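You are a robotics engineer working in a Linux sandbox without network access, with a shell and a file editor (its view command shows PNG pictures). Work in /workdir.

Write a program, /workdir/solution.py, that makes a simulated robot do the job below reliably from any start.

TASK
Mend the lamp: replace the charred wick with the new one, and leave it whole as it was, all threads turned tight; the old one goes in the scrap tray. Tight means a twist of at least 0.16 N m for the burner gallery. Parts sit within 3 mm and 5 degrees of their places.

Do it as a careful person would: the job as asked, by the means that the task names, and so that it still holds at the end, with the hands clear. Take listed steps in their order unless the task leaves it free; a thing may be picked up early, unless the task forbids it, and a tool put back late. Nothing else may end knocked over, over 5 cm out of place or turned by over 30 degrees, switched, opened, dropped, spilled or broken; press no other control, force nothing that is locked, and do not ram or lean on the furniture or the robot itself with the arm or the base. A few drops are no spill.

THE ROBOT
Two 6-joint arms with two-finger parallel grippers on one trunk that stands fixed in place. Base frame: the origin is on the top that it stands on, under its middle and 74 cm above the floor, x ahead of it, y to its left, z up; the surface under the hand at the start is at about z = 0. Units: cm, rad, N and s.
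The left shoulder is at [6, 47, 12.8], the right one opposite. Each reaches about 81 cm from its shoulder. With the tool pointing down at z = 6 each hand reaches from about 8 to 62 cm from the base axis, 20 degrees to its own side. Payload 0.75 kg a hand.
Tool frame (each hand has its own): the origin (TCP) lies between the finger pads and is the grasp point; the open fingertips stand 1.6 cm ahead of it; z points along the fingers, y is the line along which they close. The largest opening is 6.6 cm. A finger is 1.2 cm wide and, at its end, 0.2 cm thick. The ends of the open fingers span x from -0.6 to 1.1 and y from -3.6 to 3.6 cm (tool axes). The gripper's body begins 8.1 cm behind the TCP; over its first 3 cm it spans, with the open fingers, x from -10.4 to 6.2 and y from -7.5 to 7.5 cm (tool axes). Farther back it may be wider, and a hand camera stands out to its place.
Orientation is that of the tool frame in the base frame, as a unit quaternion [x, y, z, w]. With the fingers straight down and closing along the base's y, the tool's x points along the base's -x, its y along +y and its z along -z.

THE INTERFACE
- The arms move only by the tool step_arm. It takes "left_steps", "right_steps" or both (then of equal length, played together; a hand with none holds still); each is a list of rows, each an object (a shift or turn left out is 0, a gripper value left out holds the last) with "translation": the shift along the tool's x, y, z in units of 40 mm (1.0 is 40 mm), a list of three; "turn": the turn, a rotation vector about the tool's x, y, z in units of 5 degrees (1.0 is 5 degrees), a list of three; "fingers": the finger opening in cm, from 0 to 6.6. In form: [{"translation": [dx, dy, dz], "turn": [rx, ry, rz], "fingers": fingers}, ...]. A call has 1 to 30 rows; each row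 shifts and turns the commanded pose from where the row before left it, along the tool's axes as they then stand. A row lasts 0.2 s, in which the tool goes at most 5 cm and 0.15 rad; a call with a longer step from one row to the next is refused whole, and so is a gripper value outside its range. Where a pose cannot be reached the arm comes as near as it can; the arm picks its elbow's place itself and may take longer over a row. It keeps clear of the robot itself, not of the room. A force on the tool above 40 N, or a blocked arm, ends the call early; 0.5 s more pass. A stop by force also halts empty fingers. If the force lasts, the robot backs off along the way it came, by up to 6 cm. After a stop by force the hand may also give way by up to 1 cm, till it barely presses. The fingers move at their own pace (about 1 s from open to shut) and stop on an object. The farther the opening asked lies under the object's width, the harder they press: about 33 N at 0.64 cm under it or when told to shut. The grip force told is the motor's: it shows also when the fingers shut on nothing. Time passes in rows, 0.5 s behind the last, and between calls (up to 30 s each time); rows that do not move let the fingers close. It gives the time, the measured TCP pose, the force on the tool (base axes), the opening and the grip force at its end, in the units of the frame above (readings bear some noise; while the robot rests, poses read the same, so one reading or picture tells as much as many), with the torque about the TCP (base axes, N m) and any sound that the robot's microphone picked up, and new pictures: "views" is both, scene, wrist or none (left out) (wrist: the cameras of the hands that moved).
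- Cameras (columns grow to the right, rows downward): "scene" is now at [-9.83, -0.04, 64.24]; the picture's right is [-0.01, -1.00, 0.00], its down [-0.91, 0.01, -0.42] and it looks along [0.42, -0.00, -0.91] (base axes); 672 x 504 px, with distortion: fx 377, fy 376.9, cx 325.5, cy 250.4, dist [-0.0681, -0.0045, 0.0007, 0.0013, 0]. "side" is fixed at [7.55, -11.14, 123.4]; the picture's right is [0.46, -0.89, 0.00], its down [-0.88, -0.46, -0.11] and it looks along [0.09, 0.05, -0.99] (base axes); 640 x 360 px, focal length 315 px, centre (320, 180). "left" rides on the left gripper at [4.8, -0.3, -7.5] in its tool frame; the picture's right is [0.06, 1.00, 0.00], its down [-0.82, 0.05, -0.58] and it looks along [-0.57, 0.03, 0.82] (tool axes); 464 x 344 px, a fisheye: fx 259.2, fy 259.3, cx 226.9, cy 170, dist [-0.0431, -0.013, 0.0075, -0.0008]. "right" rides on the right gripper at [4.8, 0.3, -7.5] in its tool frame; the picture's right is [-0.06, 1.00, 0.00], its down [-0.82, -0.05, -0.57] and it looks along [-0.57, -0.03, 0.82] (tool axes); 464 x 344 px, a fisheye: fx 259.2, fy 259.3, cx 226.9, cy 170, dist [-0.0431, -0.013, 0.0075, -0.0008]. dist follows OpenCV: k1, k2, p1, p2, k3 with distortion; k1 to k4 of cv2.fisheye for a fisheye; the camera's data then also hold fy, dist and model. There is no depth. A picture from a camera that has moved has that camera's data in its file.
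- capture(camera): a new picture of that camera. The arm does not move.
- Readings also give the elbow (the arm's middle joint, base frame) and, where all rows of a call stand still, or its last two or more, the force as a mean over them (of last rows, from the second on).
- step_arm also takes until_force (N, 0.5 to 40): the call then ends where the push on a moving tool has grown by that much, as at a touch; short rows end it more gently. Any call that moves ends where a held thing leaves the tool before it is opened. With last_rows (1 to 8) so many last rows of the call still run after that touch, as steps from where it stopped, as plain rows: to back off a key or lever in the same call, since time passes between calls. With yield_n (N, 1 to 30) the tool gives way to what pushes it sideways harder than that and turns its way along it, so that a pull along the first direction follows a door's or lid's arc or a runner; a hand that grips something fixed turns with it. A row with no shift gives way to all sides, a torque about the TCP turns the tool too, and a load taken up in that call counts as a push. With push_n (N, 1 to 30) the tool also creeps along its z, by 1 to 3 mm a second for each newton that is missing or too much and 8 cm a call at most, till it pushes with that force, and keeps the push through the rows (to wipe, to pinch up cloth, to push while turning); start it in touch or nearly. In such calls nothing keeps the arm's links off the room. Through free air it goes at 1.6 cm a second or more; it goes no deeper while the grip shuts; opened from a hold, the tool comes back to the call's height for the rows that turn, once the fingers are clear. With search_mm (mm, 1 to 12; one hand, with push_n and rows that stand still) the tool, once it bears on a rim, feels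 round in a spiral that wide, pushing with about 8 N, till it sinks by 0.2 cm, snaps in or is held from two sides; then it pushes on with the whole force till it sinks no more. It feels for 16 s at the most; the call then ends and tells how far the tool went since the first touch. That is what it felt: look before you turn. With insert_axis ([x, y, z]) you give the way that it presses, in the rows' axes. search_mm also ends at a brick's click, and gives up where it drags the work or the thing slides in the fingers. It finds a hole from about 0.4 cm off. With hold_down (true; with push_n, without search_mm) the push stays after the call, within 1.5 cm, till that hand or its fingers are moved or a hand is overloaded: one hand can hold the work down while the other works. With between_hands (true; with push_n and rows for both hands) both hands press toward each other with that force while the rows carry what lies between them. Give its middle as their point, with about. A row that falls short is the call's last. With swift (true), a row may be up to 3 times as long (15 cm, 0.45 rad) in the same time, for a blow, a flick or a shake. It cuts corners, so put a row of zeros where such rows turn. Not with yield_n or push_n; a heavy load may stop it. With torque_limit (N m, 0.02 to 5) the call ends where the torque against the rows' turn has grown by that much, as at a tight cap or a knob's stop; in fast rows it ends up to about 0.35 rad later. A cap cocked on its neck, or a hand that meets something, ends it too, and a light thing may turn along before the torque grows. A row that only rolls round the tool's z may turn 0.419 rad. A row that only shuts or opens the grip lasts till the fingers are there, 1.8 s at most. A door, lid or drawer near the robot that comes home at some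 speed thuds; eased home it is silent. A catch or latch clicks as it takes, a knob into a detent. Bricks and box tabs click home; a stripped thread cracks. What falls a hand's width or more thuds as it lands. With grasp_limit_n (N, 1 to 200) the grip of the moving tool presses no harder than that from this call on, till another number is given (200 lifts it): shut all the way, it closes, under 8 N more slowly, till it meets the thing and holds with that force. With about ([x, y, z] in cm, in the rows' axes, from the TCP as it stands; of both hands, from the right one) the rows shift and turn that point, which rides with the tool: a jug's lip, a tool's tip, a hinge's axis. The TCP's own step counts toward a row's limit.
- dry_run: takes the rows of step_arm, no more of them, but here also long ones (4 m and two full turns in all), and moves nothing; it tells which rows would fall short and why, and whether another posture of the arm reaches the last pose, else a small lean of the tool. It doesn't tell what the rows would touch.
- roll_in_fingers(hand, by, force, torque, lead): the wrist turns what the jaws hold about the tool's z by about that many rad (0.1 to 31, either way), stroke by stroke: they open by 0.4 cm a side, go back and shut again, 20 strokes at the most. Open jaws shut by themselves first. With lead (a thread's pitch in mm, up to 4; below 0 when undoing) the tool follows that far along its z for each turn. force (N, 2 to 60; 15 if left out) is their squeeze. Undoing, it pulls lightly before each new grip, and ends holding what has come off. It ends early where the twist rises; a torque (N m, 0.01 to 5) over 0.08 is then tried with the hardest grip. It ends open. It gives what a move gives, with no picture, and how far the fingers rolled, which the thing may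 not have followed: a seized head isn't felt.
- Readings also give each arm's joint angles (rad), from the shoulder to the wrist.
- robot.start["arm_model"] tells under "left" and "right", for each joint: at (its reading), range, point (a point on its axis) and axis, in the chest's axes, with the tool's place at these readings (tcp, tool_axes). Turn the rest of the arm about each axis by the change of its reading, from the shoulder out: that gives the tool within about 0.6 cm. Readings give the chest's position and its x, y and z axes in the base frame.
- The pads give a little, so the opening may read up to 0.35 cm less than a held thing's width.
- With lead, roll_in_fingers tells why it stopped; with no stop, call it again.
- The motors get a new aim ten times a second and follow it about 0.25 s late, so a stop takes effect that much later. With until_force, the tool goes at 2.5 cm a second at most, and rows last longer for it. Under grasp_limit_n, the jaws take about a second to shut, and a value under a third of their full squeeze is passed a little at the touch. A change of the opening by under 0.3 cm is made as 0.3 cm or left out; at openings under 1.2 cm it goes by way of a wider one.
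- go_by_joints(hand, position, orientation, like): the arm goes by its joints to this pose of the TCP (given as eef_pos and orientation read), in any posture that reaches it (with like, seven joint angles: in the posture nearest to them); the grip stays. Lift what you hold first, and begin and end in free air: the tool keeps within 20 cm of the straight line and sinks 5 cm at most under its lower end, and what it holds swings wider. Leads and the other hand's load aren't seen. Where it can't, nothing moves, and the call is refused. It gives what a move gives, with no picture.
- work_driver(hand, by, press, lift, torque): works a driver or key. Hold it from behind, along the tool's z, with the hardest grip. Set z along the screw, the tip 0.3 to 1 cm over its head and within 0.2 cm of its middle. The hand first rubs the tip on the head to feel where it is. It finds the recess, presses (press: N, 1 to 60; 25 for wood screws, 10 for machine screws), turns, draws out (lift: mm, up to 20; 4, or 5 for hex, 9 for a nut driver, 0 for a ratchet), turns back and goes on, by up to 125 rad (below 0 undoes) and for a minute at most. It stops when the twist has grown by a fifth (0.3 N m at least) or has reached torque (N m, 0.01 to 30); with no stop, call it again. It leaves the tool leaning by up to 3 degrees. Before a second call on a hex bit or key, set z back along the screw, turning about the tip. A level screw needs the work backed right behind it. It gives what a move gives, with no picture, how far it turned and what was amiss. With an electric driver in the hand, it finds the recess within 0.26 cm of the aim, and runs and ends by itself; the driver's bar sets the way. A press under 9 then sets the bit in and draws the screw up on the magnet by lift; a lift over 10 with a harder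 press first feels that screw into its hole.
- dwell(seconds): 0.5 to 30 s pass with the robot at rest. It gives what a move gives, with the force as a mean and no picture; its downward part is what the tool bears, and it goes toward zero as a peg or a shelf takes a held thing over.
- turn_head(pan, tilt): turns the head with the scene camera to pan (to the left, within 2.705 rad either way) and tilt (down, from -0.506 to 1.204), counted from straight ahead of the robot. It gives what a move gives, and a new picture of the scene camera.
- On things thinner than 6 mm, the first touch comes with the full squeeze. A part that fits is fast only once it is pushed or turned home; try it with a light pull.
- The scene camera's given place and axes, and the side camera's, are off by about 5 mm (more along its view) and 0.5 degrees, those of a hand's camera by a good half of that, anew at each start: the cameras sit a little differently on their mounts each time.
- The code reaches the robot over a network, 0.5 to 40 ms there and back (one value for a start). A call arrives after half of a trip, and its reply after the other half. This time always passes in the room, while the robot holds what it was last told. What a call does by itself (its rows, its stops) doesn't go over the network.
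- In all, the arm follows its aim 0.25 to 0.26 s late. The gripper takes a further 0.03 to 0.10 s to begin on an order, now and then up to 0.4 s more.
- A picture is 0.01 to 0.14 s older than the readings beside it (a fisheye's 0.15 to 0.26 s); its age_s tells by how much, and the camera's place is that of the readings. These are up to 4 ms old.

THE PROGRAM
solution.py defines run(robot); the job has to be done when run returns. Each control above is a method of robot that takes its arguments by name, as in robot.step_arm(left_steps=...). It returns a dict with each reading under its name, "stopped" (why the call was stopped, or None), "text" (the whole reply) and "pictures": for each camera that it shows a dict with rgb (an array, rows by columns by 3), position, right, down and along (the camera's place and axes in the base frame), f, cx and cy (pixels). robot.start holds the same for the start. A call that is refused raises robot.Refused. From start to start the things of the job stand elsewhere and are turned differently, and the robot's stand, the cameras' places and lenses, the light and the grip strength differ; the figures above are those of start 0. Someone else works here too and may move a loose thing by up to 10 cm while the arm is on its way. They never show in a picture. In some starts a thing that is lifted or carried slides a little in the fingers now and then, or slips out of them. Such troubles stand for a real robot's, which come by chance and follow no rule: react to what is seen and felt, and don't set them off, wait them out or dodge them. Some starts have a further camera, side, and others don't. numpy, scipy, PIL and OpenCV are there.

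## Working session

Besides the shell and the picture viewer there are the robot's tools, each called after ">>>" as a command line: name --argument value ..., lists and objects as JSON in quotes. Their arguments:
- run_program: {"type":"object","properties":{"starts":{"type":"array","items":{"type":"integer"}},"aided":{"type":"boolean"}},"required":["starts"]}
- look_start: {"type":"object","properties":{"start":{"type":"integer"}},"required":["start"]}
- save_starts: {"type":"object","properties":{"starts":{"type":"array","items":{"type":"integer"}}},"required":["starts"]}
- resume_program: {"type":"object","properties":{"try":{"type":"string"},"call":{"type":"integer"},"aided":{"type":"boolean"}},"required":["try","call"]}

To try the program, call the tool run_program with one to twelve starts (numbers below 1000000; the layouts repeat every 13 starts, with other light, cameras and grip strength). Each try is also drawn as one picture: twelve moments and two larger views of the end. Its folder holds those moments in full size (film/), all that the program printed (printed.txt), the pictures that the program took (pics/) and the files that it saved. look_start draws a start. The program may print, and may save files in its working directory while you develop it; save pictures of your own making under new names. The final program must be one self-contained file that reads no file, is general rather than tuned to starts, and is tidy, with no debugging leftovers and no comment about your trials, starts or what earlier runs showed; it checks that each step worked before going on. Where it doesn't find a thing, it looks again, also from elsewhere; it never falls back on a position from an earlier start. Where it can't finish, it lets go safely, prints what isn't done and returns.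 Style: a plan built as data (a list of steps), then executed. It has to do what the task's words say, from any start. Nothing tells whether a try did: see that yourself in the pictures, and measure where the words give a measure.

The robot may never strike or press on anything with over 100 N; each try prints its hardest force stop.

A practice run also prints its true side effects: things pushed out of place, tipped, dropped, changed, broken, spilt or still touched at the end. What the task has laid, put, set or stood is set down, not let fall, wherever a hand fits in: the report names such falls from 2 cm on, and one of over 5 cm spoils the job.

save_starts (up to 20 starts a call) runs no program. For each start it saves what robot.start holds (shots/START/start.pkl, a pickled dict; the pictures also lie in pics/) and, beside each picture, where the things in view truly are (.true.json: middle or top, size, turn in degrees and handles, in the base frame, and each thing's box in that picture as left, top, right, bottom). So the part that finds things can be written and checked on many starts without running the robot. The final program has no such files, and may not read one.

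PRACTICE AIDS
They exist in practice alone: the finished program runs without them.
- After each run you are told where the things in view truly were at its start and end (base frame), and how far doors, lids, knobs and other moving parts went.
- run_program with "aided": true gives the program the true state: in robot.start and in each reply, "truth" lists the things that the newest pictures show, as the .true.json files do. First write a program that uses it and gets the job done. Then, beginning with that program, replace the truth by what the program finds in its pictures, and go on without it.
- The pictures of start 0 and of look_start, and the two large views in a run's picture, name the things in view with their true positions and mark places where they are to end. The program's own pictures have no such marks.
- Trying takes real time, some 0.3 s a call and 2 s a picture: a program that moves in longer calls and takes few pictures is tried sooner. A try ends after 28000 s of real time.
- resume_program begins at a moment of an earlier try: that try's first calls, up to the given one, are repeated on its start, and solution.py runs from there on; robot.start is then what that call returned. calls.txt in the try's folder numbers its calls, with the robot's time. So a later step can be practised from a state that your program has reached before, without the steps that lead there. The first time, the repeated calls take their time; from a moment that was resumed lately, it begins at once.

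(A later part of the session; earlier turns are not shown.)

```bash
cd /workdir && sed -n 420,760p src/f_job.py
```

```text
    def lift(self, part, pose, most=32):
        """Lift the gripped part from that pose till it is clear; tells whether it came."""
        arm = self.right
        place, frame = arm.pose()
        if pose.stands() and norm(flat(pose.foot - self.lamp.foot)) < 3 and not self.pull(most):
            self.note(part)
            return False
        self.note(part, in_hand=pose.into(place, frame))
        lowest = balls_of(part.shape, pose)[:, 2].min() - self.lamp.foot[2]
        rise = max(part.entry + 1.5 - lowest, 1) if lowest > 5 else 2.5
        for height in np.linspace(0, rise, int(rise / 2.6) + 2)[1:]:
            if place[2] + height > arm.pose()[0][2]:
                arm.move(place + height * UP, frame, pace=0.5, within=0.2)
        self.see_held(arm.look())
        return True

    def fetch(self, part):
        """Take a part, wherever it is, and lift it clear. From a makeshift grip it is put down and taken anew."""
        for _ in range(5):
            if self.held is not part:
                pose, frame, grade = self.approach(part)
                self.grip(part, pose, frame, grade)
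                if not self.lift(part, pose):
                    raise Trouble(f'the {part.name} does not come off')
            if self.grade == PROPER:
                return
            self.put_held_down()
        raise Trouble(f'the {part.name} cannot be taken the right way')

    def set_down(self, spot, swing=0):
        """Rest the held part on a spot, by touch."""
        arm, part, leeway = self.right, self.held, 1.2 if self.grade == PROPER else 2.2
        self.travel(arm, *self.hand_for(spot + 3.5 * UP, swing))
        self.see_held(arm.look())
        place, frame = self.hand_for(spot, swing)
        arm.move(place + (leeway + 0.3) * UP, frame, within=0.4)
        if not -leeway < arm.feel_down(place, frame, 0.2 - leeway, leeway + 0.8) < leeway + 0.8:
            raise Trouble(f'the {part.name} does not meet the bench where it should')
        self.note(part, loose=self.pose_of(part))
        self.let_go()

    def put_held_down(self):
        if self.held:
            self.set_down(*self.free_spot())

    def line_up(self, part, aside):
        """Bring the held part over the lamp's axis, both measured in the same picture."""
        arm = self.right
        self.travel(arm, *self.hand_for(self.lamp.at(part.entry + 1.8)))
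        for _ in range(3):
            picture = arm.look()
            self.see_held(picture)
            if part is not SHADE:
                self.see_lamp(arm, picture)
            place, frame = self.hand_for(self.lamp.at(part.entry + 1.5) + aside)
            off = norm(place - arm.pose()[0])
            arm.move(place, frame, pace=0.6, within=0.12)
            if off < 0.7:
                break

    def seat(self, part, aside):
        """Lower the held part onto its seat; where it catches, try again."""
        arm = self.right
        for nudge in NUDGES:
            self.line_up(part, aside + flat(nudge))
            over, seat = arm.pose(), self.seat_of(part).foot
            place, frame = self.hand_for(seat + aside + flat(nudge))
            if arm.feel_down(place, frame, -0.5, 1.5) > -0.5:
                return self.note(part)
            arm.move(*over, pace=0.5, learn=False)
        raise Trouble(f'the {part.name} catches on its way down')

    def snap_home(self):
        """Press the gripped spreader down till its catch is heard."""
        arm = self.right
        arm.heard, (place, frame) = '', arm.pose()
        for force in range(8, 38, 2):
            arm.press(arm.pose()[0] * UP + flat(place), frame, -force * UP)
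            if arm.heard or arm.force[2] > 34:
                break
        if not arm.heard:
            raise Trouble('the flame spreader does not snap home')

    def misfit(self, part):
        """How far (a vector) and by how many degrees a part on the lamp sits off its place."""
        arm = self.right
        for view in [None] * (part is not SHADE) + LAMP_VIEWS[:1] + LAMP_VIEWS[:1:-1]:
            picture = self.view_lamp(arm, self.lamp.foot, *view) if view else arm.look()
            if picture is None:
                continue
            lamp = self.see_lamp(arm, picture)
            if part is SHADE:
                cover = [(each.shape, lamp.moved(each.home * lamp.axis)) for each in (SHADE, GALLERY)]
                self.lamp = fit_shape(picture, BASE, lamp, cover, 6, (1, 1, 0.05), 0.2).upright(13.5)
                seen = fit_shape(picture, part.shape, self.seat_of(part), [(BASE, self.lamp)], 8, (1, 1, 0.05), 3)
            else:
                seen = self.see_part(part, picture)
            if seen and seen.share > 0.55:
                return part.middle(seen) - part.middle(self.seat_of(part)), seen.tilt()
        raise Trouble(f'the {part.name} is not seen on the lamp')

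    def stroke(self, sense):
        """Take the gallery with the wrist rolled right back; gives a function that turns it to an angle."""
        arm = self.right
        self.steady_lamp()
        for _ in range(2):
            before, frame = self.lamp, tool_frame(arm.chain.heading(self.lamp.foot), 0, -sense * STROKE)
            self.travel(arm, self.seat_of(GALLERY).at(GALLERY.grip + STAND_OFF), frame)
            self.see_lamp(arm, arm.look())
            if norm(self.lamp.foot - before.foot) < 1.5:
                break
        self.grip(GALLERY, self.seat_of(GALLERY), frame)
        (place, frame), unwound, height = arm.pose(), self.unwound, self.seat_of(GALLERY).foot[2]

        def turn_to(angle):
            self.unwound = unwound - sense * angle
            rise = self.seat_of(GALLERY).foot[2] - height
            arm.follow(arm.line(place + rise * UP, frame @ turn_by(np.radians(sense * angle) * UP), 1.5), learn=False)
            return sense * arm.torque[2]

        return turn_to

    # ------------------------------------------------------------ the steps

    def survey(self):
        self.scan(Picture(self.robot.start['pictures']['scene']))
        for arm in (self.left, self.right):
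            arm.jaws(OPEN)
            self.stand_clear(arm)
        for picture in self.overviews():
            self.scan(picture)
            if self.lamp and self.tray and NEW_WICK in self.loose:
                return
        raise Trouble('the lamp, the scrap tray and the new wick are not all found')

    def calibrate(self, side):
        """Look at the lamp from several sides to learn how the arm truly stands."""
        arm, views, landmark = getattr(self, side), [], self.lamp.at(18)
        for view in LAMP_VIEWS:
            picture = self.view_lamp(arm, landmark, *view)
            if picture is None:
                continue
            if not views:
                arm.find_mount(picture)
                picture = arm.placed(picture)
            guesses = [Pose(flat(landmark) + rise * UP, UP) for rise in (0, -1.5, 1.5)]
            seen = sight(picture, WHOLE_LAMP, guesses, 4 if views else 7, (), 1.0, 6)
            if seen.share > 0.6:
                views.append((arm.q, Pose(seen.at(18), seen.axis).into(*arm.pose())))
                found = arm.calibrate(views, landmark)
        if len(views) < 3:
            raise Trouble(f'the {side} camera does not see the lamp')
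        if arm is self.right:
            self.lamp = Pose(flat(found), UP)
        self.stand_clear(arm)

    def steady_lamp(self):
        """Press the open left fingers on the lamp's foot, astride its stem, unless they still press there."""
        arm = self.left
        if self.steadied and norm(self.steadied[0] - self.lamp.foot) < 0.8 and self.steadied[1] is arm.order:
            return
        self.free_lamp()
        for _ in range(2):
            place, frame = self.way_to_foot()
            self.travel(arm, place, frame)
            foot = self.see_lamp(arm, arm.look()).upright(4).foot
            if norm(foot - self.lamp.foot) < 2.5:
                break
            self.lamp = Pose(flat(foot), UP)
        place = foot + HOLD_HEIGHT * UP - HOLD_SHORT * flat(frame[:, 2]) / norm(frame[:2, 2]) - frame @ FINGERTIP
        self.steadied = (self.lamp.foot, None)
        arm.move(place + 0.5 * UP - 2.5 * frame[:, 2], frame, within=0.15)
        arm.move(place + 0.7 * UP, frame, pace=0.5, within=0.12)
        if abs(arm.feel_down(place, frame, -0.6, 0.8)) > 0.6:
            raise Trouble("the left fingers do not meet the lamp's foot")
        for share in (0.5, 0.8, 1.0):
            arm.press(arm.pose()[0] * UP + flat(place), frame, -share * HOLD_FORCE * UP)
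        if arm.force[2] < 0.6 * HOLD_FORCE:
            raise Trouble("the left fingers do not press on the lamp's foot")
        self.steadied = (self.lamp.foot, arm.order)

    def free_lamp(self):
        arm = self.left
        if self.steadied:
            self.steadied = None
            arm.relax()
            place, frame = arm.pose()
            arm.move(place + 0.5 * UP - 2.5 * frame[:, 2], frame, pace=0.5, learn=False)
            arm.move(place - 7 * frame[:, 2], frame)

    def leave_lamp(self):
        self.free_lamp()
        self.stand_clear(self.left)

    def put_aside(self, part):
        self.fetch(part)
        self.scan(next(self.overviews()))
        self.put_held_down()
        if not self.locate(part, self.right.look()):
            raise Trouble(f'the {part.name} does not stand where it was put')

    def unscrew(self, part):
        """Turn the gallery off its thread, and lift it."""
        while part in self.mounted:
            if self.unwound > 360 * (THREAD_TURNS + 4):
                raise Trouble('the gallery does not come off its thread')
            turn_to = self.stroke(-1)
            for angle in [10, 20] + list(range(30, 2 * STROKE + 1, 30)):
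                if turn_to(angle) > 1.2:
                    raise Trouble('the gallery resists')
            pose = Pose(self.right.pose()[0] - part.grip * UP, UP)
            if self.unwound < 360 * THREAD_TURNS + 60 or not self.lift(part, pose, 12):
                self.let_go()

    def scrap(self, part):
        """Stand a part in the middle of the scrap tray, unless it is seen in the tray."""
        for _ in range(3):
            picture = None if self.held else self.view_tray()
            if part in self.loose and not self.locate(part, picture):
                self.search_for(part)
            if part in self.loose and norm(flat(part.middle(self.loose[part])) - self.tray[0]) < 5:
                return
            self.fetch(part)
            self.scan(next(self.overviews()))
            self.set_down(self.tray[0] + TRAY_FLOOR * UP)
        raise Trouble(f'the {part.name} is not seen in the scrap tray')

    def put_on(self, part):
        """Seat a part on the lamp and measure how it sits; if badly, seat it anew."""
        aside = np.zeros(3)
        for _ in range(3):
            self.fetch(part)
            if part is GALLERY:
                self.unwound = 360 * THREAD_TURNS
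            if part is SPREADER:
                self.steady_lamp()
            self.seat(part, aside)
            if part is SPREADER:
                self.snap_home()
            self.let_go()
            off, tilt = self.misfit(part)
            print(f'  it sits {10 * norm(off):.1f} mm and {tilt:.1f} degrees off its place')
            if norm(off) < part.slack and tilt < 3:
                return
            aside -= np.clip(flat(off), -0.25, 0.25)
        if norm(off) > 0.3 or tilt > 5:
            raise Trouble(f'the {part.name} does not sit in its place')

    def tighten(self, part):
        """Screw the gallery down till the twist has grown by TIGHT over what it takes to run."""
        running, twist = [], 0.0
        while twist < TIGHT:
            if self.unwound < -360 * 3:
                raise Trouble('the gallery does not get tight')
            turn_to, angle = self.stroke(1), 0
            while angle < 2 * STROKE and twist < TIGHT:
                angle += 10 if twist < 0.1 and angle > 8 else 2
                running.append(turn_to(angle))
                twist = running[-1] - np.clip(np.median(running), 0.1, 0.2)
            self.let_go()
        early, self.unwound = self.unwound > 360, 0.0
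        off, tilt = self.misfit(part)
        print(f'  the twist is {twist:.2f} N m; it sits {10 * norm(off):.1f} mm and {tilt:.1f} degrees off its place')
        if early or norm(off) > 0.3 or tilt > 5:
            raise Trouble('the gallery has stuck before its seat')

    def finish(self):
        self.stand_clear(self.right)

    # ------------------------------------------------------------ troubles

    def recover(self):
        """After a trouble: get the right hand free, with or without its part, and look the bench over."""
        arm, part = self.right, self.held
        arm.relax()
        if self.has_dropped():
            self.note(part, loose=part.shape.resting(flat(part.middle(self.pose_of(part))), 90, 0))
        if not (self.held and self.lift(part, self.pose_of(part))) and arm.opening < OPEN - 0.2:
            self.let_go()
        if self.steadied:
            self.steadied = (self.lamp.foot, None)
        self.scan(next(self.overviews()))


PLAN = [
    ('find the things', Job.survey),
    ('gauge the right arm', Job.calibrate, 'right'),
    ('gauge the left arm', Job.calibrate, 'left'),
    ('take the shade off', Job.put_aside, SHADE),
    ('take the chimney off', Job.put_aside, CHIMNEY),
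    ("hold the lamp's foot", Job.steady_lamp),
    ('pull the flame spreader out', Job.put_aside, SPREADER),
    ('unscrew the burner gallery', Job.unscrew, GALLERY),
    ('put the burner gallery aside', Job.put_aside, GALLERY),
    ('put the charred wick in the scrap tray', Job.scrap, OLD_WICK),
    ('fit the new wick', Job.put_on, NEW_WICK),
    ('put the burner gallery on', Job.put_on, GALLERY),
    ('screw the burner gallery tight', Job.tighten, GALLERY),
    ('press the flame spreader in', Job.put_on, SPREADER),
    ("let go of the lamp's foot", Job.leave_lamp),
    ('put the chimney on', Job.put_on, CHIMNEY),
    ('put the shade on', Job.put_on, SHADE),
    ('see that the charred wick is still in the tray', Job.scrap, OLD_WICK),
    ('stand clear', Job.finish),
]
GIVING_UP = [
    ('put down what is in the hand', Job.put_held_down),
    ("let go of the lamp's foot", Job.leave_lamp),
    ('stand clear', Job.finish),
]
ATTEMPTS = 4


def tried(job, action, *arguments):
    try:
        action(job, *arguments)
        return True
    except (Trouble, job.robot.Refused) as trouble:
        print(f'  {trouble}')
        return False


def carry_out(job, title, action, *arguments):
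    """Do one step, with fresh attempts where it fails; tells whether it is done."""
    print(title)
    for _ in range(ATTEMPTS):
        if tried(job, action, *arguments):
            return True
        tried(job, Job.recover)
    return False


def run(robot):
    job = Job(robot)
    for index, step in enumerate(PLAN):
        if not carry_out(job, *step):
            for last_step in GIVING_UP:
                carry_out(job, *last_step)
            print('NOT DONE:', '; '.join(title for title, *_ in PLAN[index:]))
            return
    print('The lamp is mended.')
```

```bash
cd /workdir && cat src/e_room.py src/c_things.py; cat dev/mk.sh; ls dev
```

```text
# ---------------------------------------------------------------- room to move

# Upright cylinders (radius, bottom, top) round the lamp's axis and the robot's fixed parts.
BASE_BULK = [(6.3, 0, 9), (8.3, 7.5, 14)]
ARM_STAND = [(11.5, 0, 2), (7, 0, 17)]
TRUNK = [(5.5, 0, 6), (4.3, 0, 12)]
MAST_BALLS = np.vstack([np.linspace((0, 0, 10, 3), (-17.5, 0, 54, 3), 20), (-16, 0, 63, 10)])
MARGINS = (3.0, 2.0, 1.0)                        # cm that a route keeps clear, best first
SWEEP = np.array([45, 45, 35, 15, 20, 5])        # about how many cm the hand sweeps for a rad of each joint


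def bulk_of(shape, bottom=0.0):
    """Stacked cylinders (radius, bottom, top) that hold a shape."""
    cuts = np.linspace(0, shape.height, 4 if shape.radius > 4 else 2)
    radii, heights = shape.circles.T
    return [(radii[heights >= low - 1].max(), bottom + low, bottom + high) for low, high in zip(cuts, cuts[1:])]


def balls_of(shape, pose):
    """Points (balls without radius) round a shape in a pose."""
    points = [r * level(azimuth) + z * UP for r, low, high in bulk_of(shape)
              for z in np.linspace(low, high, 2 + int((high - low) / 3)) for azimuth in np.arange(0, 360, 360 / (6 + int(r)))]
    return np.c_[pose.foot + points @ frame_along(pose.axis).T, np.zeros(len(points))]


def prism(centre, yaw, half_width, section):
    """The sides of a prism that lies along a yaw; its section lists (depth, height) corners."""
    return ConvexHull([centre + along * level(yaw) + depth * level(yaw + 90) + height * UP
                       for along in (-half_width, half_width) for depth, height in section]).equations


class Room:
    """What an arm has to keep clear of."""

    def __init__(self):
        self.cylinders, self.balls, self.hulls = np.array([(0, 0, *cylinder) for cylinder in TRUNK]), MAST_BALLS, []

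    def add_cylinders(self, centre, cylinders):
        self.cylinders = np.vstack([self.cylinders] + [(*centre[:2], *cylinder) for cylinder in cylinders])

    def add_balls(self, centres, radii):
        self.balls = np.vstack([self.balls, np.c_[centres, radii]])

    def clearance(self, centres, radii, floor=True):
        """The least gap between a set of balls (or each of a batch of sets) and the room."""
        x, y, r, low, high = self.cylinders.T
        aside = np.hypot(centres[..., :1] - x, centres[..., 1:2] - y) - r
        over = np.maximum(low - centres[..., 2:], centres[..., 2:] - high)
        gaps = [(np.hypot(np.maximum(aside, 0), np.maximum(over, 0)) + np.minimum(np.maximum(aside, over), 0)).min(-1),
                (cdist(centres.reshape(-1, 3), self.balls[:, :3]) - self.balls[:, 3]).min(1).reshape(centres.shape[:-1])]
        gaps += [-depth_in(hull, centres) for hull in self.hulls] + [centres[..., 2]] * floor
        return (np.min(gaps, 0) - radii).min(-1)

    def screening(self, picture, bench):
        """The picture with only what it shows of the open bench."""
        ends = picture.on_level(np.stack(np.meshgrid(*[np.arange(2.5, size, 6) for size in picture.size]), -1), 0)
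        shares = np.linspace(0, 1, 30)[:, None] ** 2 * min(0.9, 30 / picture.place[2])
        points = ends[..., None, :] + shares * (picture.place - ends)[..., None, :]
        return picture.masked((self.clearance(points, 0, False) < 0) | (depth_in(bench, ends) < 0.5))


def waypoints(chain, ends):
    """Three sets of postures on a grid round the ends, with the tool held as at either end, or halfway."""
    places = chain.pose(ends)[0]
    headings, reaches = chain.heading(places), norm(flat(chain.shoulder) - places * [1, 1, 0], axis=1)
    grid = np.stack(np.meshgrid(np.r_[headings, headings.min() - 14:headings.max() + 15:10], np.r_[reaches, 22:57:7],
                                np.r_[places[:, 2] + 2, 12:45:5]), -1).reshape(-1, 3)
    stops = flat(chain.shoulder) + [reach * level(heading) + height * UP for heading, reach, height in grid]
    for model in np.linspace(*ends, 3):
        place, frame = chain.pose(model)
        swing = np.radians(grid[:, :1] - chain.heading(place))
        q, miss = chain.solve(stops, turn_by(swing * UP) @ frame, model + chain.sense * swing * np.eye(6)[0])
        yield q[miss < 0.3]


def shortest_route(sets, free):
    """Corners of a short free way from the first node of the first set to its second one, or None."""
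    nodes = np.vstack(sets)
    lengths = [cdist(nodes * SWEEP, each * SWEEP) for each in sets if len(each)]
    near = np.hstack([np.argsort(np.argsort(block, axis=1), axis=1) < 24 for block in lengths])
    near[:, :2] = False
    lengths = np.hstack(lengths)
    costs = csr_matrix((2 + lengths + lengths ** 2 / 30) * (near | near.T))
    for _ in range(200):
        onward, route = dijkstra(costs, indices=1, return_predecessors=True, limit=900)[1], [0]
        while onward[route[-1]] >= 0:
            route.append(onward[route[-1]])
        if route[-1] != 1:
            return None
        blocked = [(a, b) for a, b in zip(route, route[1:]) if not free(nodes[a], nodes[b])]
        for a, b in blocked:
            costs[a, b] = costs[b, a] = 999
        if not blocked:
            corners = [0]
            while corners[-1] != 1:
                corners.append(next(b for b in route[::-1] if free(nodes[corners[-1]], nodes[b])))
            return list(nodes[corners[1:]])
    return None


def plan_route(arm, goal, room, load):
    """Corners, in joint angles, by which the arm gets to the goal clear of the room; or None."""
    chain, ends = arm.chain, np.array([arm.q, goal])

    def gaps(q):
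        return room.clearance(*chain.balls(q, arm.opening, load))

    def free(a, b):
        path = np.linspace(a, b, int(norm((a - b) * SWEEP) / 1.5) + 2)
        need = np.min(end_gaps - 0.3 + 0.12 * cdist(chain.pose(path)[0], places), axis=1)
        return (gaps(path) > np.minimum(need, margin)).all()

    places, end_gaps, margin = chain.pose(ends)[0], gaps(ends), MARGINS[0]
    if free(*ends):
        return [goal]
    sets = [(q, gaps(q)) for q in waypoints(chain, ends) if len(q)]
    for margin in MARGINS:
        corners = shortest_route([ends] + [q[gap > margin] for q, gap in sets], free)
        if corners:
            break
    return corners


def eased_path(start, corners, pace):
    """Rows of joint angles through the corners, slowing down at each."""
    path = []
    for a, b in zip([start] + corners, corners):
        span = max(norm((b - a) * [50, 50, 40, 20, 25, 0]), 20 * abs(b - a)[5])
        shares = np.linspace(0, 1, int(1.5 * span / pace) + 2)[1:, None]
        path += list(a + shares ** 2 * (3 - 2 * shares) * (b - a))
    return path


# ---------------------------------------------------------------- the things of the job

BASE = Shape(
    [(0, 0, 'vague'), (6.15, 0), (6.21, 0.45, 'brass'), (2.3, 1.98), (2.4, 2.66), (4.01, 3.59), (4.89, 4.47),
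     (5.51, 5.66), (5.52, 6.36), (4.8, 7.96), (4.2, 8.45), (2.84, 8.95), (2.0, 9.2, 'vague'), (2.05, 10.4),
     (0.99, 10.4, 'brass'), (0.97, 13.77, 'gilt'), (0.76, 13.76, 'dark'), (0.76, 10.5), (0, 10.5)],
    [(6.87, 13.03, 'brass'), (7.98, 12.98), (8.24, 14.0), (7.8, 13.23), (6.87, 13.05)])
HOLDER = Shape([(0, 0, 'vague'), (2.6, 0, 'brass'), (2.6, 1.6), (0.75, 1.6, 'plain'), (0, 1.6)])
TRAY_PATTERN = [(-8, 8, -6.5, 6.5, -0.15), (-7, 7, -5.6, 5.6, -0.5), (-5.8, 5.8, -4.4, 4.6, 0.15),
                (-4.5, 4.5, 0.45, 3.55, 1.0), (-3.7, 3.7, 1.3, 2.7, 0.35)]
LEAFLET_PATTERN = [(-25, 21, -3.5, 0, 0.0), (-25, -21.5, 0, 2, 0.0), (-21, 21, 0, 2, 1.0)]
LEAFLET_PRISM = (22.5, [(-0.5, 0), (13.2, 27), (19.5, 0)])
TRAY_PRISM = (6.5, [(-5, 0), (-5, 2.2), (5, 2.2), (5, 0)])
TRAY_FLOOR = 0.4


@dataclass(eq=False)
class Part:
    name: str
    shape: Shape
    home: float       # height of its foot on the lamp
    entry: float      # height of its foot where it first meets the lamp
    grip: float       # height above its foot at which it is taken
    bite: tuple       # the point of the tool that goes there
    width: float      # what the jaws read on it
    squeeze: float    # N
    leans: tuple      # leans of the tool that suit it, best first
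    rests: tuple      # tilts at which it may come to rest on the bench
    perches: tuple = ()     # and across the lamp
    slack: float = 0.3      # cm off its seat from which it is seated anew
    fallen: Shape = None    # how it looks from any side, where `shape` leaves too much out

    def held_from(self, pose, frames):
        """Where the tool stands when it holds the part, by the end that is turned to it."""
        height = np.where(frames[..., 2] @ pose.axis < 0.1, self.grip, self.shape.height - self.grip + 0.4)
        return pose.at(height[..., None]) - frames @ self.bite

    def middle(self, pose):
        return pose.at(self.shape.height / 2)


SHADE = Part('shade', Shape(
    [(7.47, 0, 'green'), (7.27, 1.79), (6.67, 2.95), (5.76, 4.6), (4.2, 5.7), (2.88, 6.57), (2.93, 8.19),
     (2.71, 8.17, 'white'), (2.72, 6.55, 'plain'), (5.6, 4.6), (7.35, 0)]),
    home=13.2, entry=24.7, grip=7.5, bite=(0.3, 0, 1.0), width=5.85, squeeze=20, leans=(25, 32, 40),
    rests=(0,), perches=(0, 20, 40, 60), slack=0.2)
CHIMNEY = Part('chimney', Shape(
    [(2.5, 0, 'mirror'), (2.65, 1.4), (2.97, 4.9), (2.58, 6.6), (2.07, 8.75), (2.04, 13.35, 'white'),
     (2.05, 13.5), (1.85, 13.5), (1.86, 13.33)]),
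    home=11.2, entry=15.5, grip=11.8, bite=(0.3, 0, 0.5), width=4.0, squeeze=20, leans=(20, 28, 36),
    rests=(0, 96), perches=(0, 20, 40, 60, 80, 100, 120), slack=0.25)
SPREADER = Part('flame spreader', Shape(
    [(0, 0, 'vague'), (0.68, 0), (0.7, 2.2), (1.77, 2.22, 'mirror'), (1.78, 3.1, 'bevel'), (1.64, 3.3, 'mirror'),
     (0, 3.3)]),
    home=12.2, entry=13.8, grip=2.8, bite=(0.35, 0, 0.7), width=3.45, squeeze=200, leans=(15, 22, 30),
    rests=(0, 59, 90, 180), fallen=Shape(
        [(0, 0, 'mirror'), (0.58, 0, 'bevel'), (0.58, 1.6, 'mirror'), (0.9, 1.7), (0.9, 1.9, 'vague'), (0.6, 2.1, 'mirror'),
         (1.7, 2.1, 'bevel'), (1.78, 2.2), (1.78, 3.2, 'mirror'), (1.64, 3.3), (0, 3.3)]))
GALLERY = Part('burner gallery', Shape(
    [(2.1, 0, 'vague'), (2.6, 0, 'brass'), (2.6, 1.7), (2.84, 3.36), (2.53, 1.7), (1.96, 1.7), (1.96, 3.98, 'gilt'),
     (1.64, 3.98, 'dark'), (1.6, 2.0, 'vague'), (1.6, 1.0), (2.1, 1.0), (2.1, 0)]),
    home=9.2, entry=14.0, grip=2.5, bite=(0, 0, 0), width=5.45, squeeze=200, leans=(0,), rests=(0, 90, 180))
OLD_WICK = Part('charred wick', Shape(
    [(1.16, 0, 'vague'), (1.9, 0), (1.9, 0.2), (1.53, 0.2), (1.53, 1.2, 'dark'), (1.53, 3.55), (1.16, 3.55),
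     (1.16, 2.4, 'vague'), (1.16, 0)]),
    home=10.4, entry=13.8, grip=2.8, bite=(0.35, 0, 0.7), width=2.98, squeeze=10, leans=(10, 20),
    rests=(0, 97, 180), fallen=Shape(
        [(1.16, 0, 'mirror'), (1.9, 0), (1.9, 0.2), (1.53, 0.2, 'brass'), (1.53, 1.85, 'dark'), (1.53, 3.55), (1.16, 3.55),
         (1.16, 1.85, 'brass'), (1.16, 0)]))
NEW_WICK = Part('new wick', Shape(
    [(1.16, 0, 'vague'), (1.9, 0), (1.9, 0.2), (1.54, 0.2, 'plain'), (1.55, 1.67, 'blue'), (1.5, 1.87, 'plain'),
     (1.53, 3.55, 'white'), (1.16, 3.55, 'dark'), (1.14, 1.0, 'vague'), (1.16, 0)]),
    home=10.4, entry=13.8, grip=2.8, bite=(0.35, 0, 0.7), width=2.98, squeeze=10, leans=(10, 20, 30),
    rests=(0, 97, 180), fallen=Shape(
        [(1.16, 0, 'mirror'), (1.9, 0), (1.9, 0.2), (1.54, 0.2, 'bevel'), (1.55, 1.67, 'blue'), (1.5, 1.87, 'bevel'),
         (1.53, 3.55, 'white'), (1.16, 3.55, 'dark'), (1.14, 1.0, 'vague'), (1.16, 0)]))
WHOLE_LAMP = BASE.carrying(SHADE.shape, SHADE.home).carrying(CHIMNEY.shape, CHIMNEY.home)

THREAD_PITCH, THREAD_TURNS = 0.2, 3
TIGHT = 0.30          # N m above the running twist; the job asks for 0.16


#!/bin/bash
# usage: [EXTRA=file] mk.sh [final | RESUME-path|- [LAST [VERBOSE]]]
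cd /workdir
if [ "$1" = final ]; then cat src/*.py > solution.py; exit; fi
R=None; [ -n "$1" ] && [ "$1" != - ] && R="'/workdir/runs/$1'"
{ cat src/*.py; echo; echo "RESUME, LAST, VERBOSE = $R, ${2:-None}, ${3:-0}"; cat dev/harness.py; [ -n "$EXTRA" ] && cat $EXTRA; } > solution.py
python -c "import ast;ast.parse(open('solution.py').read())"
M0.pkl
b1.py
b2.py
ba.py
ba2.py
ba3.py
ba4.py
base.py
bench.py
build.sh
crop.py
devrun.py
e1.py
e10.py
e11.py
e12.py
e13.py
e14.py
e15.py
e16.py
e17.py
e18.py
e19.py
e2.py
e20.py
e21.py
e22.py
e23.py
e24.py
e25.py
e3.py
e4.py
e5.py
e6.py
e7.py
e8.py
e9.py
ed.py
ev.py
fing.pkl
fingfit.py
fit.py
h1.py
hand.py
harness.py
k1.py
k2.py
k3.py
k4.py
k5.py
lampmove.py
lib.py
look1.py
look2.py
look3.py
look4.py
look5.py
look6.py
mask0.npy
mc.py
mix.py
mk.sh
mock.py
mont.py
mv.py
obs0.pkl
s1.py
s2.py
s3.py
s4.py
sh1.py
show.py
sol.py
t.py
t10.py
t11.py
t12.py
t13.py
t14.py
t2.py
t3.py
t4.py
t5.py
t6.py
t7.py
t8.py
t9.py
u14.py
u21.py
x1.py
x2.py
x3.py
```

```bash
cd /workdir && cat dev/harness.py dev/lib.py dev/show.py; ls runs | tail -30
```

```text
# ======================= dev harness (not part of the final program) =======================
import pickle, sys, types, io, traceback, builtins, time as _time
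np.set_printoptions(precision=2, suppress=True, linewidth=220)
_m = types.ModuleType('prog'); sys.modules['prog'] = _m
for _k, _c in list(globals().items()):
    if isinstance(_c, type) and _c.__module__ == __name__:
        _c.__module__ = 'prog'; setattr(_m, _k, _c)
_PARTS = {p.name: p for p in (SHADE, CHIMNEY, SPREADER, GALLERY, OLD_WICK, NEW_WICK)}
_TN = {'shade': 'lamp shade', 'chimney': 'lamp chimney'}
_D = dict(pics=[], moves=[], step='', truth={}, quiet=0, text=[], index=0, short=[], wide=[])
def _say(text): _D['text'].append(text)
def print(*a):
    text = ' '.join(map(str, a)); _say('>> ' + text)
    if text.startswith('  '):
        text = text.strip().replace('it sits ', '').replace(' degrees off its place', 'deg').replace(' mm and ', 'mm/')
        _D['short'].append(f"[{_D['index']}] {text}")
class _Robot:
    def __init__(self, robot, n): self._r, self.n, self.start, self.Refused = robot, n, robot.start, robot.Refused
    def __getattr__(self, k):
        if k.startswith('_'): raise AttributeError(k)
        def call(**kw):
            self.n += 1
            r = getattr(self._r, k)(**kw); _D['r'] = r
            if r.get('pictures'): _D['truth'] = {t['name']: t for t in r.get('truth') or []}
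            if r.get('stopped') or r.get('heard'): _say(f"     [{self.n}] t={r.get('t')} {k} stopped={r.get('stopped')} heard={r.get('heard')}")
            if STOP_AT_DROP and 'left the tool' in str(r.get('stopped')) and not _D.get('dropped'):
                _D['dropped'] = r; raise _Dropped()
            return r
        return call
class _Dropped(BaseException): pass
STOP_AT_DROP = False
def _after_drop(job):
    r = _D['dropped']; job.right.read(r); job.left.read(r); part = job.held; _D['step'] = 'drop'
    b = io.BytesIO(); _P(b).dump(job); pickle.dump((job.robot.n, _D['index'], b.getvalue()), open('state_drop.pkl', 'wb'))
    where = job.pose_of(part).foot if part else job.right.pose()[0]
    print(f"  DROP {part and part.name} at call {job.robot.n} foot {where} lamp {job.lamp.foot}")
    job.right.look(); job.held = None; job.right.jaws(OPEN)
    job.leave_lamp(); job.view_from_above(flat(where), 24)
    t = part and _D['truth'].get(_TN.get(part.name, part.name)); print('  lies', t and (t['centre'], t['tilt']))
    if t: job.view_from_above(flat(t['centre']), t['centre'][2] + 16)
    job.stand_clear(job.right); list(job.overviews())
def _name(shape):
    return 'lamp' if shape in (BASE, WHOLE_LAMP) else 'holder' if shape is HOLDER else next((p.name for p in _PARTS.values() if shape in (p.shape, p.fallen)), '?')
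def _report(kind, picture, shape, pose, s):
    n = _name(shape); t = _D['truth'].get('lamp base' if n == 'lamp' else _TN.get(n, n)); h = 7 if n == 'lamp' else shape.height/2
    tr = f" | err {s.at(h)-t['centre']} true tilt {t['tilt']}" if t and 'centre' in t else ''
    _say(f"     {kind} #{len(_D['pics'])-1} {n}: at {s.at(h)} moved {s.at(h)-pose.at(h)} tilt {np.degrees(s.axis[:2])} n={s.count} share={s.share:.2f}{tr}")
    if _D['pics'] and picture.rgb is _D['pics'][-1]['pic'].rgb: _D['pics'][-1]['fits'].append((n, shape is WHOLE_LAMP, s, picture.place, picture.frame))
_sight, _fit = sight, fit_shape
def sight(picture, shape, guesses, *a, **k):
    _D['quiet'] += 1; s = _sight(picture, shape, guesses, *a, **k); _D['quiet'] -= 1
    _report(f'sight{a[0]}', picture, shape, guesses[0], s); return s
def fit_shape(picture, shape, pose, *a, **k):
    s = _fit(picture, shape, pose, *a, **k)
    if not _D['quiet']: _report('fit', picture, shape, pose, s)
    return s
_pattern = find_pattern
def find_pattern(*a):
    r = _pattern(*a); t = _D['truth'].get('scrap tray') if a[1] is TRAY_PATTERN else None
    _say(f"     pattern {'tray' if a[1] is TRAY_PATTERN else 'leaflet'} {float(r[0]):.2f} {r[1]} {r[2]}" + (f" | err {(r[1]-t['centre'])[:2]} yaw {t.get('yaw')}" if t else '')); return r
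def _wrap(cls, name, after):
    f = getattr(cls, name)
    def g(self, *a, **k):
        r = f(self, *a, **k); after(self, r, *a, **k); return r
    setattr(cls, name, g)
def _keep(pic, side, tool=None, mount=None):
    job = _D['job']
    _D['pics'].append(dict(pic=copy.copy(pic), side=side, step=_D['step'], truth=_D['truth'], fits=[], tool=tool, mount=mount, call=job.robot.n,
                           held=job.held and job.held.name, mounted=[p.name for p in job.mounted]))
_wrap(Arm, 'look', lambda s, pic: _keep(pic, s.side, s.pose(), s.mount))
_overviews = Job.overviews
def _overviews_logged(self):
    for pic in _overviews(self):
        _keep(pic, 'wide'); yield pic
Job.overviews = _overviews_logged
_wrap(Arm, 'move', lambda s, r, place, *a, **k: VERBOSE and _say(f"     [{s.robot.n}] {s.side} move {place} err {(s.pose()[0]-place)*10} mm F {s.force}"))
_wrap(Arm, 'jaws', lambda s, r, *a: _say(f"     [{s.robot.n}] {s.side} jaws {a} -> {s.opening} F {s.force}"))
_wrap(Arm, 'feel_down', lambda s, r, goal, frame, *a: _say(f"     [{s.robot.n}] {s.side} feel {a} past {r:.2f} off {(s.pose()[0]-goal+r*UP)*10} mm F {s.force} w {s.opening}"))
_wrap(Arm, 'press', lambda s, r, place, frame, force: _say(f"     [{s.robot.n}] {s.side} press {force[2]:.1f} at {s.pose()[0]} off {(s.pose()[0]-place)*10} mm turn {np.degrees(turn_of(s.pose()[1] @ frame.T))} F {s.force} w {s.opening}"))
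_wrap(Arm, 'calibrate', lambda s, r, *a: _say(f"     calib {np.degrees(s.errors)} {r}"))
_wrap(Arm, 'find_mount', lambda s, r, *a: _say(f"     mount {s.mount[0]}"))
_wrap(Job, 'way_to', lambda s, r, part, pose: _say(f"     way {part.name} at {pose.foot} axis {pose.axis} grade {r[0]} z {None if r[1] is None else r[1][:, 2]}"))
def _logged(name):
    f = globals()[name]
    def g(pictures, shape, *a):
        _D['quiet'] += 1; score, pose = f(pictures, shape, *a); _D['quiet'] -= 1
        n = _name(shape); t = next((p['truth'][_TN.get(n, n)] for p in _D['pics'][:-4:-1] if _TN.get(n, n) in p['truth']), None); c = pose.at(shape.height / 2)
        _say(f"     {name} #{len(_D['pics'])-1} {n}: score {score:.2f} at {c} axis {pose.axis} tilt {pose.tilt():.0f}" + (f" | err {c-t['centre']} true tilt {t['tilt']}" if t else ''))
        for p in _D['pics'][-3:]: p['fits'].append((n, False, pose, p['pic'].place, p['pic'].frame))
        return score, pose
    globals()[name] = g
_logged('sight_in_all'); _logged('sight_glass')
_wrap(Job, 'free_spot', lambda s, r: _say(f"     spot {r}"))
_wrap(Job, 'travel', lambda s, r, arm, place, frame: _say(f"     [{s.robot.n}] {arm.side} travel {place} z {frame[:, 2]} q {np.degrees(arm.q).round()} err {arm.pose()[0]-place}"))
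_follow = Arm.follow
def _follow_logged(self, path, learn=True):
    q0, fr = self.q, self.friction.copy(); _follow(self, path, learn)
    _D['moves'].append(dict(side=self.side, step=_D['step'], q0=q0, aim=path[-1], n=len(path), q=self.q, order=self.order, fr=fr, F=self.force, T=self.torque, learn=learn, call=self.robot.n, held=bool(_D['job'].held), t=_D['r']['t'], w=self.opening))
Arm.follow = _follow_logged
class _P(pickle.Pickler):
    def persistent_id(self, o): return o.name if isinstance(o, Part) else 'robot' if isinstance(o, _Robot) else None
def run(robot):
    first = 0
    if RESUME:
        n, first, blob = pickle.load(open(RESUME, 'rb')); robot = _Robot(robot, n)
        u = pickle.Unpickler(io.BytesIO(blob)); u.persistent_load = lambda k: robot if k == 'robot' else _PARTS[k]; job = u.load()
        job.__dict__.setdefault('cameras', ['scene']); job.__dict__.setdefault('pans', (-0.7, 0.4, -0.2)); job.__dict__.setdefault('grade', 0); job.__dict__.setdefault('gripped', job.right.opening)
    else:
        robot = _Robot(robot, 0); _D['truth'] = {t['name']: t for t in robot.start.get('truth') or []}; job = Job(robot)
    _D['job'] = job; end = 'ALL DONE'
    try:
        if 'extra' in globals(): return extra(job)
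        for index, step in list(enumerate(PLAN))[first:LAST]:
            _D['step'], _D['index'] = step[0], index; b = io.BytesIO(); _P(b).dump(job); pickle.dump((robot.n, index, b.getvalue()), open(f'state_{index}.pkl', 'wb'))
            _say(f"== {index} at call {robot.n} t={_D.get('r', {}).get('t')} cpu={_time.process_time():.0f}")
            if not carry_out(job, *step):
                end = f'NOT DONE from {index}'; _D['index'] = 'G'
                for last_step in GIVING_UP: carry_out(job, *last_step)
                break
    except _Dropped:
        end = 'DROPPED'
        try: _after_drop(job)
        except Exception: end += traceback.format_exc()
    except Exception:
        end = traceback.format_exc(); _say(end)
    finally:
        builtins.print(' | '.join(_D['short'])); builtins.print(end, robot.n, 'calls', _D.get('r', {}).get('t'), 's, cpu', round(_time.process_time()))
        open('detail.txt', 'w').write('\n'.join(_D['text']) + '\n')
        for p in _D['pics']: p['pic'].hidden = np.packbits(p['pic'].hidden)
        pickle.dump((_D['pics'], _D['moves']), open('log.pkl', 'wb'))
"""offline helpers: load src modules into one namespace, convert old logs"""
import sys, glob, pickle, json, types, numpy as np, cv2
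np.set_printoptions(precision=2, suppress=True, linewidth=200)
def load_src(*names):
    m = types.ModuleType('prog'); sys.modules['prog'] = m
    for f in sorted(glob.glob('/workdir/src/*.py')):
        if not names or f.split('/')[-1][0] in names: exec(compile(open(f).read(), f, 'exec'), m.__dict__)
    return m
def montage(ims, cols, out='/workdir/view/a.png'):
    h=max(i.shape[0] for i in ims); w=max(i.shape[1] for i in ims); rows=(len(ims)+cols-1)//cols
    M=np.zeros((rows*h,cols*w,3),np.uint8)
    for k,i in enumerate(ims): M[k//cols*h:k//cols*h+i.shape[0],k%cols*w:k%cols*w+i.shape[1]]=i
    cv2.imwrite(out,M)
def label(im,t):
    im=np.ascontiguousarray(im); cv2.putText(im,t,(5,16),0,.5,(0,255,255),1,cv2.LINE_AA); return im
def draw(P, pic, items, S=1.0, crop=None, text=''):
    """items: (shape,pose[,others]); crop: half size in px round the first item"""
    im = cv2.resize(pic.rgb[..., ::-1], None, fx=S, fy=S, interpolation=cv2.INTER_CUBIC); c=None
    for it in items:
        e = P.outline(pic, *it); e = e.only(pic.shows(e.pixels))
        if not len(e.points): continue
        if c is None: c=(e.pixels.min(0)+e.pixels.max(0))/2
        tg, g = P.seek_edges(pic.blurred(.6), e, 2); good=(g>0)&(np.linalg.norm(tg-e.pixels,axis=1)<1)
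        for p, k in zip(e.pixels, good):
            cv2.circle(im, tuple(np.round(((p+.5)*S-.5)*16).astype(int)), 14, (255, 0, 255) if k else (0, 0, 255), -1, cv2.LINE_AA, 4)
    if crop and c is not None:
        x0,y0=np.clip(c-crop,0,pic.size-2*crop); im=im[int(y0*S):int((y0+2*crop)*S),int(x0*S):int((x0+2*crop)*S)]
    return label(im[::-1, ::-1].copy() if pic.fisheye else im, text)
def old(P, run):
    sys.path.insert(0,'/workdir/dev'); import sol
    out=[]
    for tag,c in pickle.load(open(glob.glob(f'/workdir/runs/{run:03d}_*')[0]+'/log.pkl','rb')):
        p=P.Picture(dict(rgb=c.rgb,position=c.p,right=c.R[:,0],down=c.R[:,1],along=c.R[:,2],f=c.f[0],fy=c.f[1],cx=c.c[0],cy=c.c[1],model=c.model,dist=c.k))
        if getattr(c,'mask',None) is not None: p.hidden=c.mask
        p.truth={t['name']:t for t in (getattr(c,'truth',None) or [])}; p.tag=tag; p.mount=getattr(c,'mount',None); p.width=getattr(c,'width',None); p.id=f'{run}/{len(out)}'
        out.append(p)
    return out
def bundle(P, profs, views, sig, reaches=(6,4,3,2,2)):
    """views: [pic,pose,others]"""
    key=sorted({(p[0],p[1]) for pr in profs for p in pr}); V0=np.array(key,float); V=V0.copy()
    S=np.array([sig(*k) if k[0]>0 else (1e-4,1e-4) for k in key],float)
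    cur=lambda d: [[(round(float(V[key.index(p[:2])][0]),d),round(float(V[key.index(p[:2])][1]),d))+tuple(p[2:]) for p in pr] for pr in profs]
    segs=[(key.index(a[:2]),key.index(b[:2])) for pr in profs for a,b in zip(pr,pr[1:])]
    for reach in reaches:
        sh=P.Shape(*cur(4)); n=len(V)*2
        H=np.diag(1/S.ravel()**2); b=((V0-V)/S**2).ravel(); shares=[]
        for v in views:
            pic=v[0]; pose=P.fit_shape(pic,sh,v[1],v[2],reach,**(v[3] if len(v)>3 else {})); shares.append(pose.share)
            if len(v)<5: v[1]=pose
            if pose.count<8: continue
            e=P.outline(pic,sh,pose,v[2]); e=e.only(pic.shows(e.pixels)); tg,g=P.seek_edges(pic.blurred(.6),e,reach)
            X=e.points; G=np.stack([((pic.pixels(X+1e-3*a)-e.pixels)*e.normals).sum(1)*1e3 for a in np.eye(3)],1)
            F=P.frame_along(pose.axis); Y=X-pose.foot; Jp=np.c_[G,np.cross(Y,G)@F[:,:2]]; Gl=G@F; L=Y@F
            r=np.linalg.norm(L[:,:2],axis=1); gr=(Gl[:,:2]*L[:,:2]).sum(1)/r; rz=np.c_[r,L[:,2]]
            A=V[[s[0] for s in segs]]; B=V[[s[1] for s in segs]]
            u=np.clip(((rz[:,None]-A)*(B-A)).sum(-1)/np.maximum(((B-A)**2).sum(-1),1e-9),0,1); d=np.linalg.norm(A+u[...,None]*(B-A)-rz[:,None],axis=-1); k=d.argmin(1)
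            Js=np.zeros((len(X),n))
            for i,kk in enumerate(k):
                for j,a in zip(segs[kk],(1-u[i,kk],u[i,kk])): Js[i,2*j]+=a*gr[i]; Js[i,2*j+1]+=a*Gl[i,2]
            res=((tg-e.pixels)*e.normals).sum(1); w=np.minimum(g/8,1)/(1+(res/max(.7,reach/2))**2)
            pr=np.r_[[1/(v[3].get('shift',3) if len(v)>3 else 3)**2]*3,[1/np.radians(v[3].get('tilt',5) if len(v)>3 else 5)**2]*2]
            Ap=(Jp.T*w)@Jp+np.diag(pr); Bp=(Jp.T*w)@Js; K=np.linalg.solve(Ap,Bp)
            H+=(Js.T*w)@Js-Bp.T@K; b+=(Js.T*w)@res-K.T@((Jp.T*w)@res)
        V=V+np.linalg.solve(H,b).reshape(-1,2)
        print(reach,'share',np.round(np.mean(shares),3),end='; ')
    sd=np.sqrt(np.diag(np.linalg.inv(H))).reshape(-1,2); print()
    for pr in profs: print('  '.join(f"({V[key.index(p[:2])][0]:.2f}±{sd[key.index(p[:2])][0]:.2f},{V[key.index(p[:2])][1]:.2f}±{sd[key.index(p[:2])][1]:.2f})" for p in pr))
    print(cur(2)); return cur(3)
def rdir(run):
    r,_,s=str(run).partition('/'); return glob.glob(f'/workdir/runs/{int(r):03d}_start{s or "*"}')[0]
def log(P, run):
    d=rdir(run); pics,moves=pickle.load(open(d+'/log.pkl','rb'))
    for p in pics:
        h,w=p['pic'].rgb.shape[:2]; p['pic'].hidden=np.unpackbits(p['pic'].hidden)[:h*w].reshape(h,w)>0
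    return pics,moves
def shape_of(P,n,whole=False):
    return P.WHOLE_LAMP if whole else P.BASE if n=='lamp' else P.HOLDER if n=='holder' else {p.name:p.shape for p in (P.SHADE,P.CHIMNEY,P.SPREADER,P.GALLERY,P.OLD_WICK,P.NEW_WICK)}[n]
def chain_of(P,run,side):
    s=int(rdir(run).split('start')[-1]); return P.Chain(pickle.load(open(f'/workdir/shots/{s if s<33 else 0}/start.pkl','rb')),side)
def plot(series, cols=3, size=330, out='/workdir/view/a.png'):
    """series: list of (title, [(x,y),...])"""
    ims=[]; cs=[(255,255,255),(0,200,255),(255,120,0),(0,255,0),(255,0,255),(0,0,255),(255,255,0)]
    for t,sets in series:
        im=np.zeros((size,size,3),np.uint8); X=np.concatenate([s[0] for s in sets]); Y=np.concatenate([s[1] for s in sets])
        x0,x1,y0,y1=X.min(),X.max()+1e-9,Y.min(),Y.max()+1e-9
        f=lambda x,y:(int(20+(x-x0)/(x1-x0)*(size-40)),int(size-20-(y-y0)/(y1-y0)*(size-50)))
        cv2.line(im,f(0,y0),f(0,y1),(90,90,90)); cv2.line(im,f(x0,0),f(x1,0),(90,90,90))
        for k,(x,y) in enumerate(sets):
            for a,b in zip(x,y): cv2.circle(im,f(a,b),2,cs[k%7],-1)
        cv2.putText(im,f"{t} x {x0:.3g}..{x1:.3g} y {y0:.3g}..{y1:.3g}",(3,14),0,.42,(0,255,255),1,cv2.LINE_AA); ims.append(im)
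    montage(ims,cols,out)
from lib import *
P=load_src(); run=sys.argv[1]; pics,_=log(P,run); ims=[]
ids=[int(a) for a in sys.argv[2:]]; S=1.5 if len(ids)<=4 else 1.0
for i in ids:
    p=pics[i]; pic=p['pic']; last={}
    for n,whole,s,place,frame in p['fits']: last[n]=(shape_of(P,n,whole),s); pic=pic.seen_from(place,frame)
    items=[(sh,s,[o for m,o in last.items() if m!=n]) for n,(sh,s) in last.items()]
    ims.append(draw(P,pic,items,S,None,f"{i} {p['step'][:26]}"))
montage(ims,2 if len(ids)<=4 else 3)
045_start5
045_start8
045_start9
046_start1
046_start11
046_start12
046_start13
046_start18
046_start2
046_start21
046_start3
046_start4
046_start6
046_start8
046_start9
047_start27
048_start7
049_start7
050_start40
050_start41
050_start42
050_start43
050_start44
050_start45
050_start46
050_start47
050_start48
050_start49
050_start50
050_start51
```

```bash
cd /workdir && grep -n -A14 "== 5 " runs/050_start48/detail.txt | cut -c1-220 | head -50; echo; grep -n -A14 "== 5 " runs/050_start45/detail.txt | cut -c1-220 | head -40; sed -n 116,140p runs/050_start48/calls.txt | cut -c1-250
```

```text
113:== 5 at call 117 t=254.6 cpu=30
114->> hold the lamp's foot
115-     [120] left travel [15.39  9.95  5.62] z [ 0.21 -0.84 -0.5 ] q [ 61.  -7. 143.  -8.   1.   9.] err [8.36 4.66 1.53]
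116-     fit #21 lamp: at [18.29 -1.05  7.01] moved [ 0.18 -0.31  0.07] tilt [0.11 0.29] n=125 share=0.83 | err [-0.41 -0.35  0.01] true tilt 0
117-     [127] left move [16.61  5.52  4.38] err [86.11 80.14 -0.47] mm F [-1.7   3.25  2.47]
118->>   the left arm cannot reach [17.  3.  3.]
119-     sight12.0 #22 lamp: at [18.28 -0.66  6.63] moved [ 0.17  0.09 -0.37] tilt [0.13 0.09] n=206 share=1.00 | err [-0.42  0.04 -0.37] true tilt 0
120-     pattern tray 0.65 [ 12.  -23.2   0. ] 280 | err [-0.5  0.1] yaw -81.0
121-     sight12.0 #22 holder: at [ 0.94 11.61  0.41] moved [-0.01 -0.   -0.39] tilt [-0.01 -0.01] n=37 share=0.95
122-     sight12.0 #22 new wick: at [-0.94 -9.96  1.75] moved [-0.03  0.03 -0.03] tilt [ 0. -0.] n=35 share=0.85 | err [-0.44 -0.16 -0.05] true tilt 0
123-     [137] left move [28.64 23.89  9.7 ] err [29.58 78.65 49.77] mm F [ 7.44 -3.99  0.87]
124-     [142] left move [27.56 24.77 13.48] err [31.38 55.33 55.21] mm F [ 6.8  -4.51  2.58]
125-     [144] left travel [15.39  9.95  5.62] z [ 0.21 -0.84 -0.5 ] q [ 62. -17. 146.  -5.  12.   6.] err [5.91 8.26 3.19]
126-     fit #23 lamp: at [18.2  -1.2   6.94] moved [ 0.1  -0.46 -0.  ] tilt [ 0.05 -0.1 ] n=94 share=0.82 | err [-0.5  -0.5  -0.06] true tilt 0
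127->>   the left arm cannot reach [17.  5.  4.]

148:== 5 at call 162 t=377.4 cpu=86
149->> hold the lamp's foot
150-     [165] left travel [13.86  7.82  5.62] z [ 0.17 -0.85 -0.5 ] q [ 74.  -4. 146.  -0. -10.   1.] err [2.04 2.9  0.79]
151-     fit #31 lamp: at [16.41 -3.24  6.93] moved [ 0.38 -0.24 -0.  ] tilt [-0.25 -0.28] n=283 share=0.83 | err [ 0.21 -0.34 -0.07] true tilt 0
152-     [171] left move [15.09  3.44  4.3 ] err [12.5  30.12 -9.49] mm F [-0.21  7.14  3.2 ]
153-     [176] left move [15.51  1.32  3.25] err [  6.94  25.52 -14.82] mm F [ 0.53 10.61  7.88]
154-     [177] t=420.8 step_arm stopped=stopped in row 3 (left hand): the force on the tool passed its limit at 46 N (the readings are from after the stop); the commanded pose is now the measured one heard=None
155->>   the left arm was stopped: stopped in row 3 (left hand): the force on the tool passed its limit at 46 N (the readings are from after the stop); the commanded pose is now the measured one
156-     sight12.0 #32 lamp: at [16.16 -2.9   6.59] moved [ 0.13  0.09 -0.41] tilt [ 0.07 -0.19] n=229 share=0.98 | err [-0.04  0.3  -0.41] true tilt 0
157-     pattern tray 0.67 [ 12. -20.   0.] 272 | err [-0.3  0.6] yaw -91.0
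158-     sight12.0 #32 holder: at [12.39 26.87  0.79] moved [-0.17 -0.17 -0.01] tilt [-0.01 -0.01] n=35 share=0.85
159-     sight12.0 #32 new wick: at [ -3.29 -12.43   1.74] moved [-0.01 -0.   -0.04] tilt [ 0.02 -0.01] n=39 share=0.87 | err [-0.19  0.37 -0.06] true tilt 0
160-     [180] t=425.2 step_arm stopped=stopped in row 4 (left hand): the force on the tool passed its limit at 40 N (the readings are from after the stop); the commanded pose is now the measured one heard=None
161->>   the left arm was stopped: stopped in row 4 (left hand): the force on the tool passed its limit at 40 N (the readings are from after the stop); the commanded pose is now the measured one
162-     sight12.0 #33 lamp: at [16.26 -3.2   6.52] moved [ 0.22 -0.2  -0.48] tilt [ 0.1 -0.2] n=234 share=1.00 | err [-0.04  0.3  -0.48] true tilt 0
116 253.9 s step_arm
117 254.6 s step_arm
118 262.1 s step_arm
119 266.7 s step_arm
120 267.6 s step_arm
121 268.4 s step_arm
122 272.4 s step_arm
123 278.3 s step_arm
124 284.9 s step_arm
125 285.8 s step_arm
126 290.7 s step_arm
127 296.1 s step_arm
128 296.8 s step_arm
129 297.8 s step_arm
130 298.9 s step_arm
131 299.0 s capture
132 305.1 s step_arm
133 309.8 s step_arm
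134 316.1 s step_arm
135 322.7 s step_arm
136 329.0 s step_arm
137 335.3 s step_arm
138 340.2 s step_arm
139 345.6 s step_arm
140 350.9 s step_arm
```

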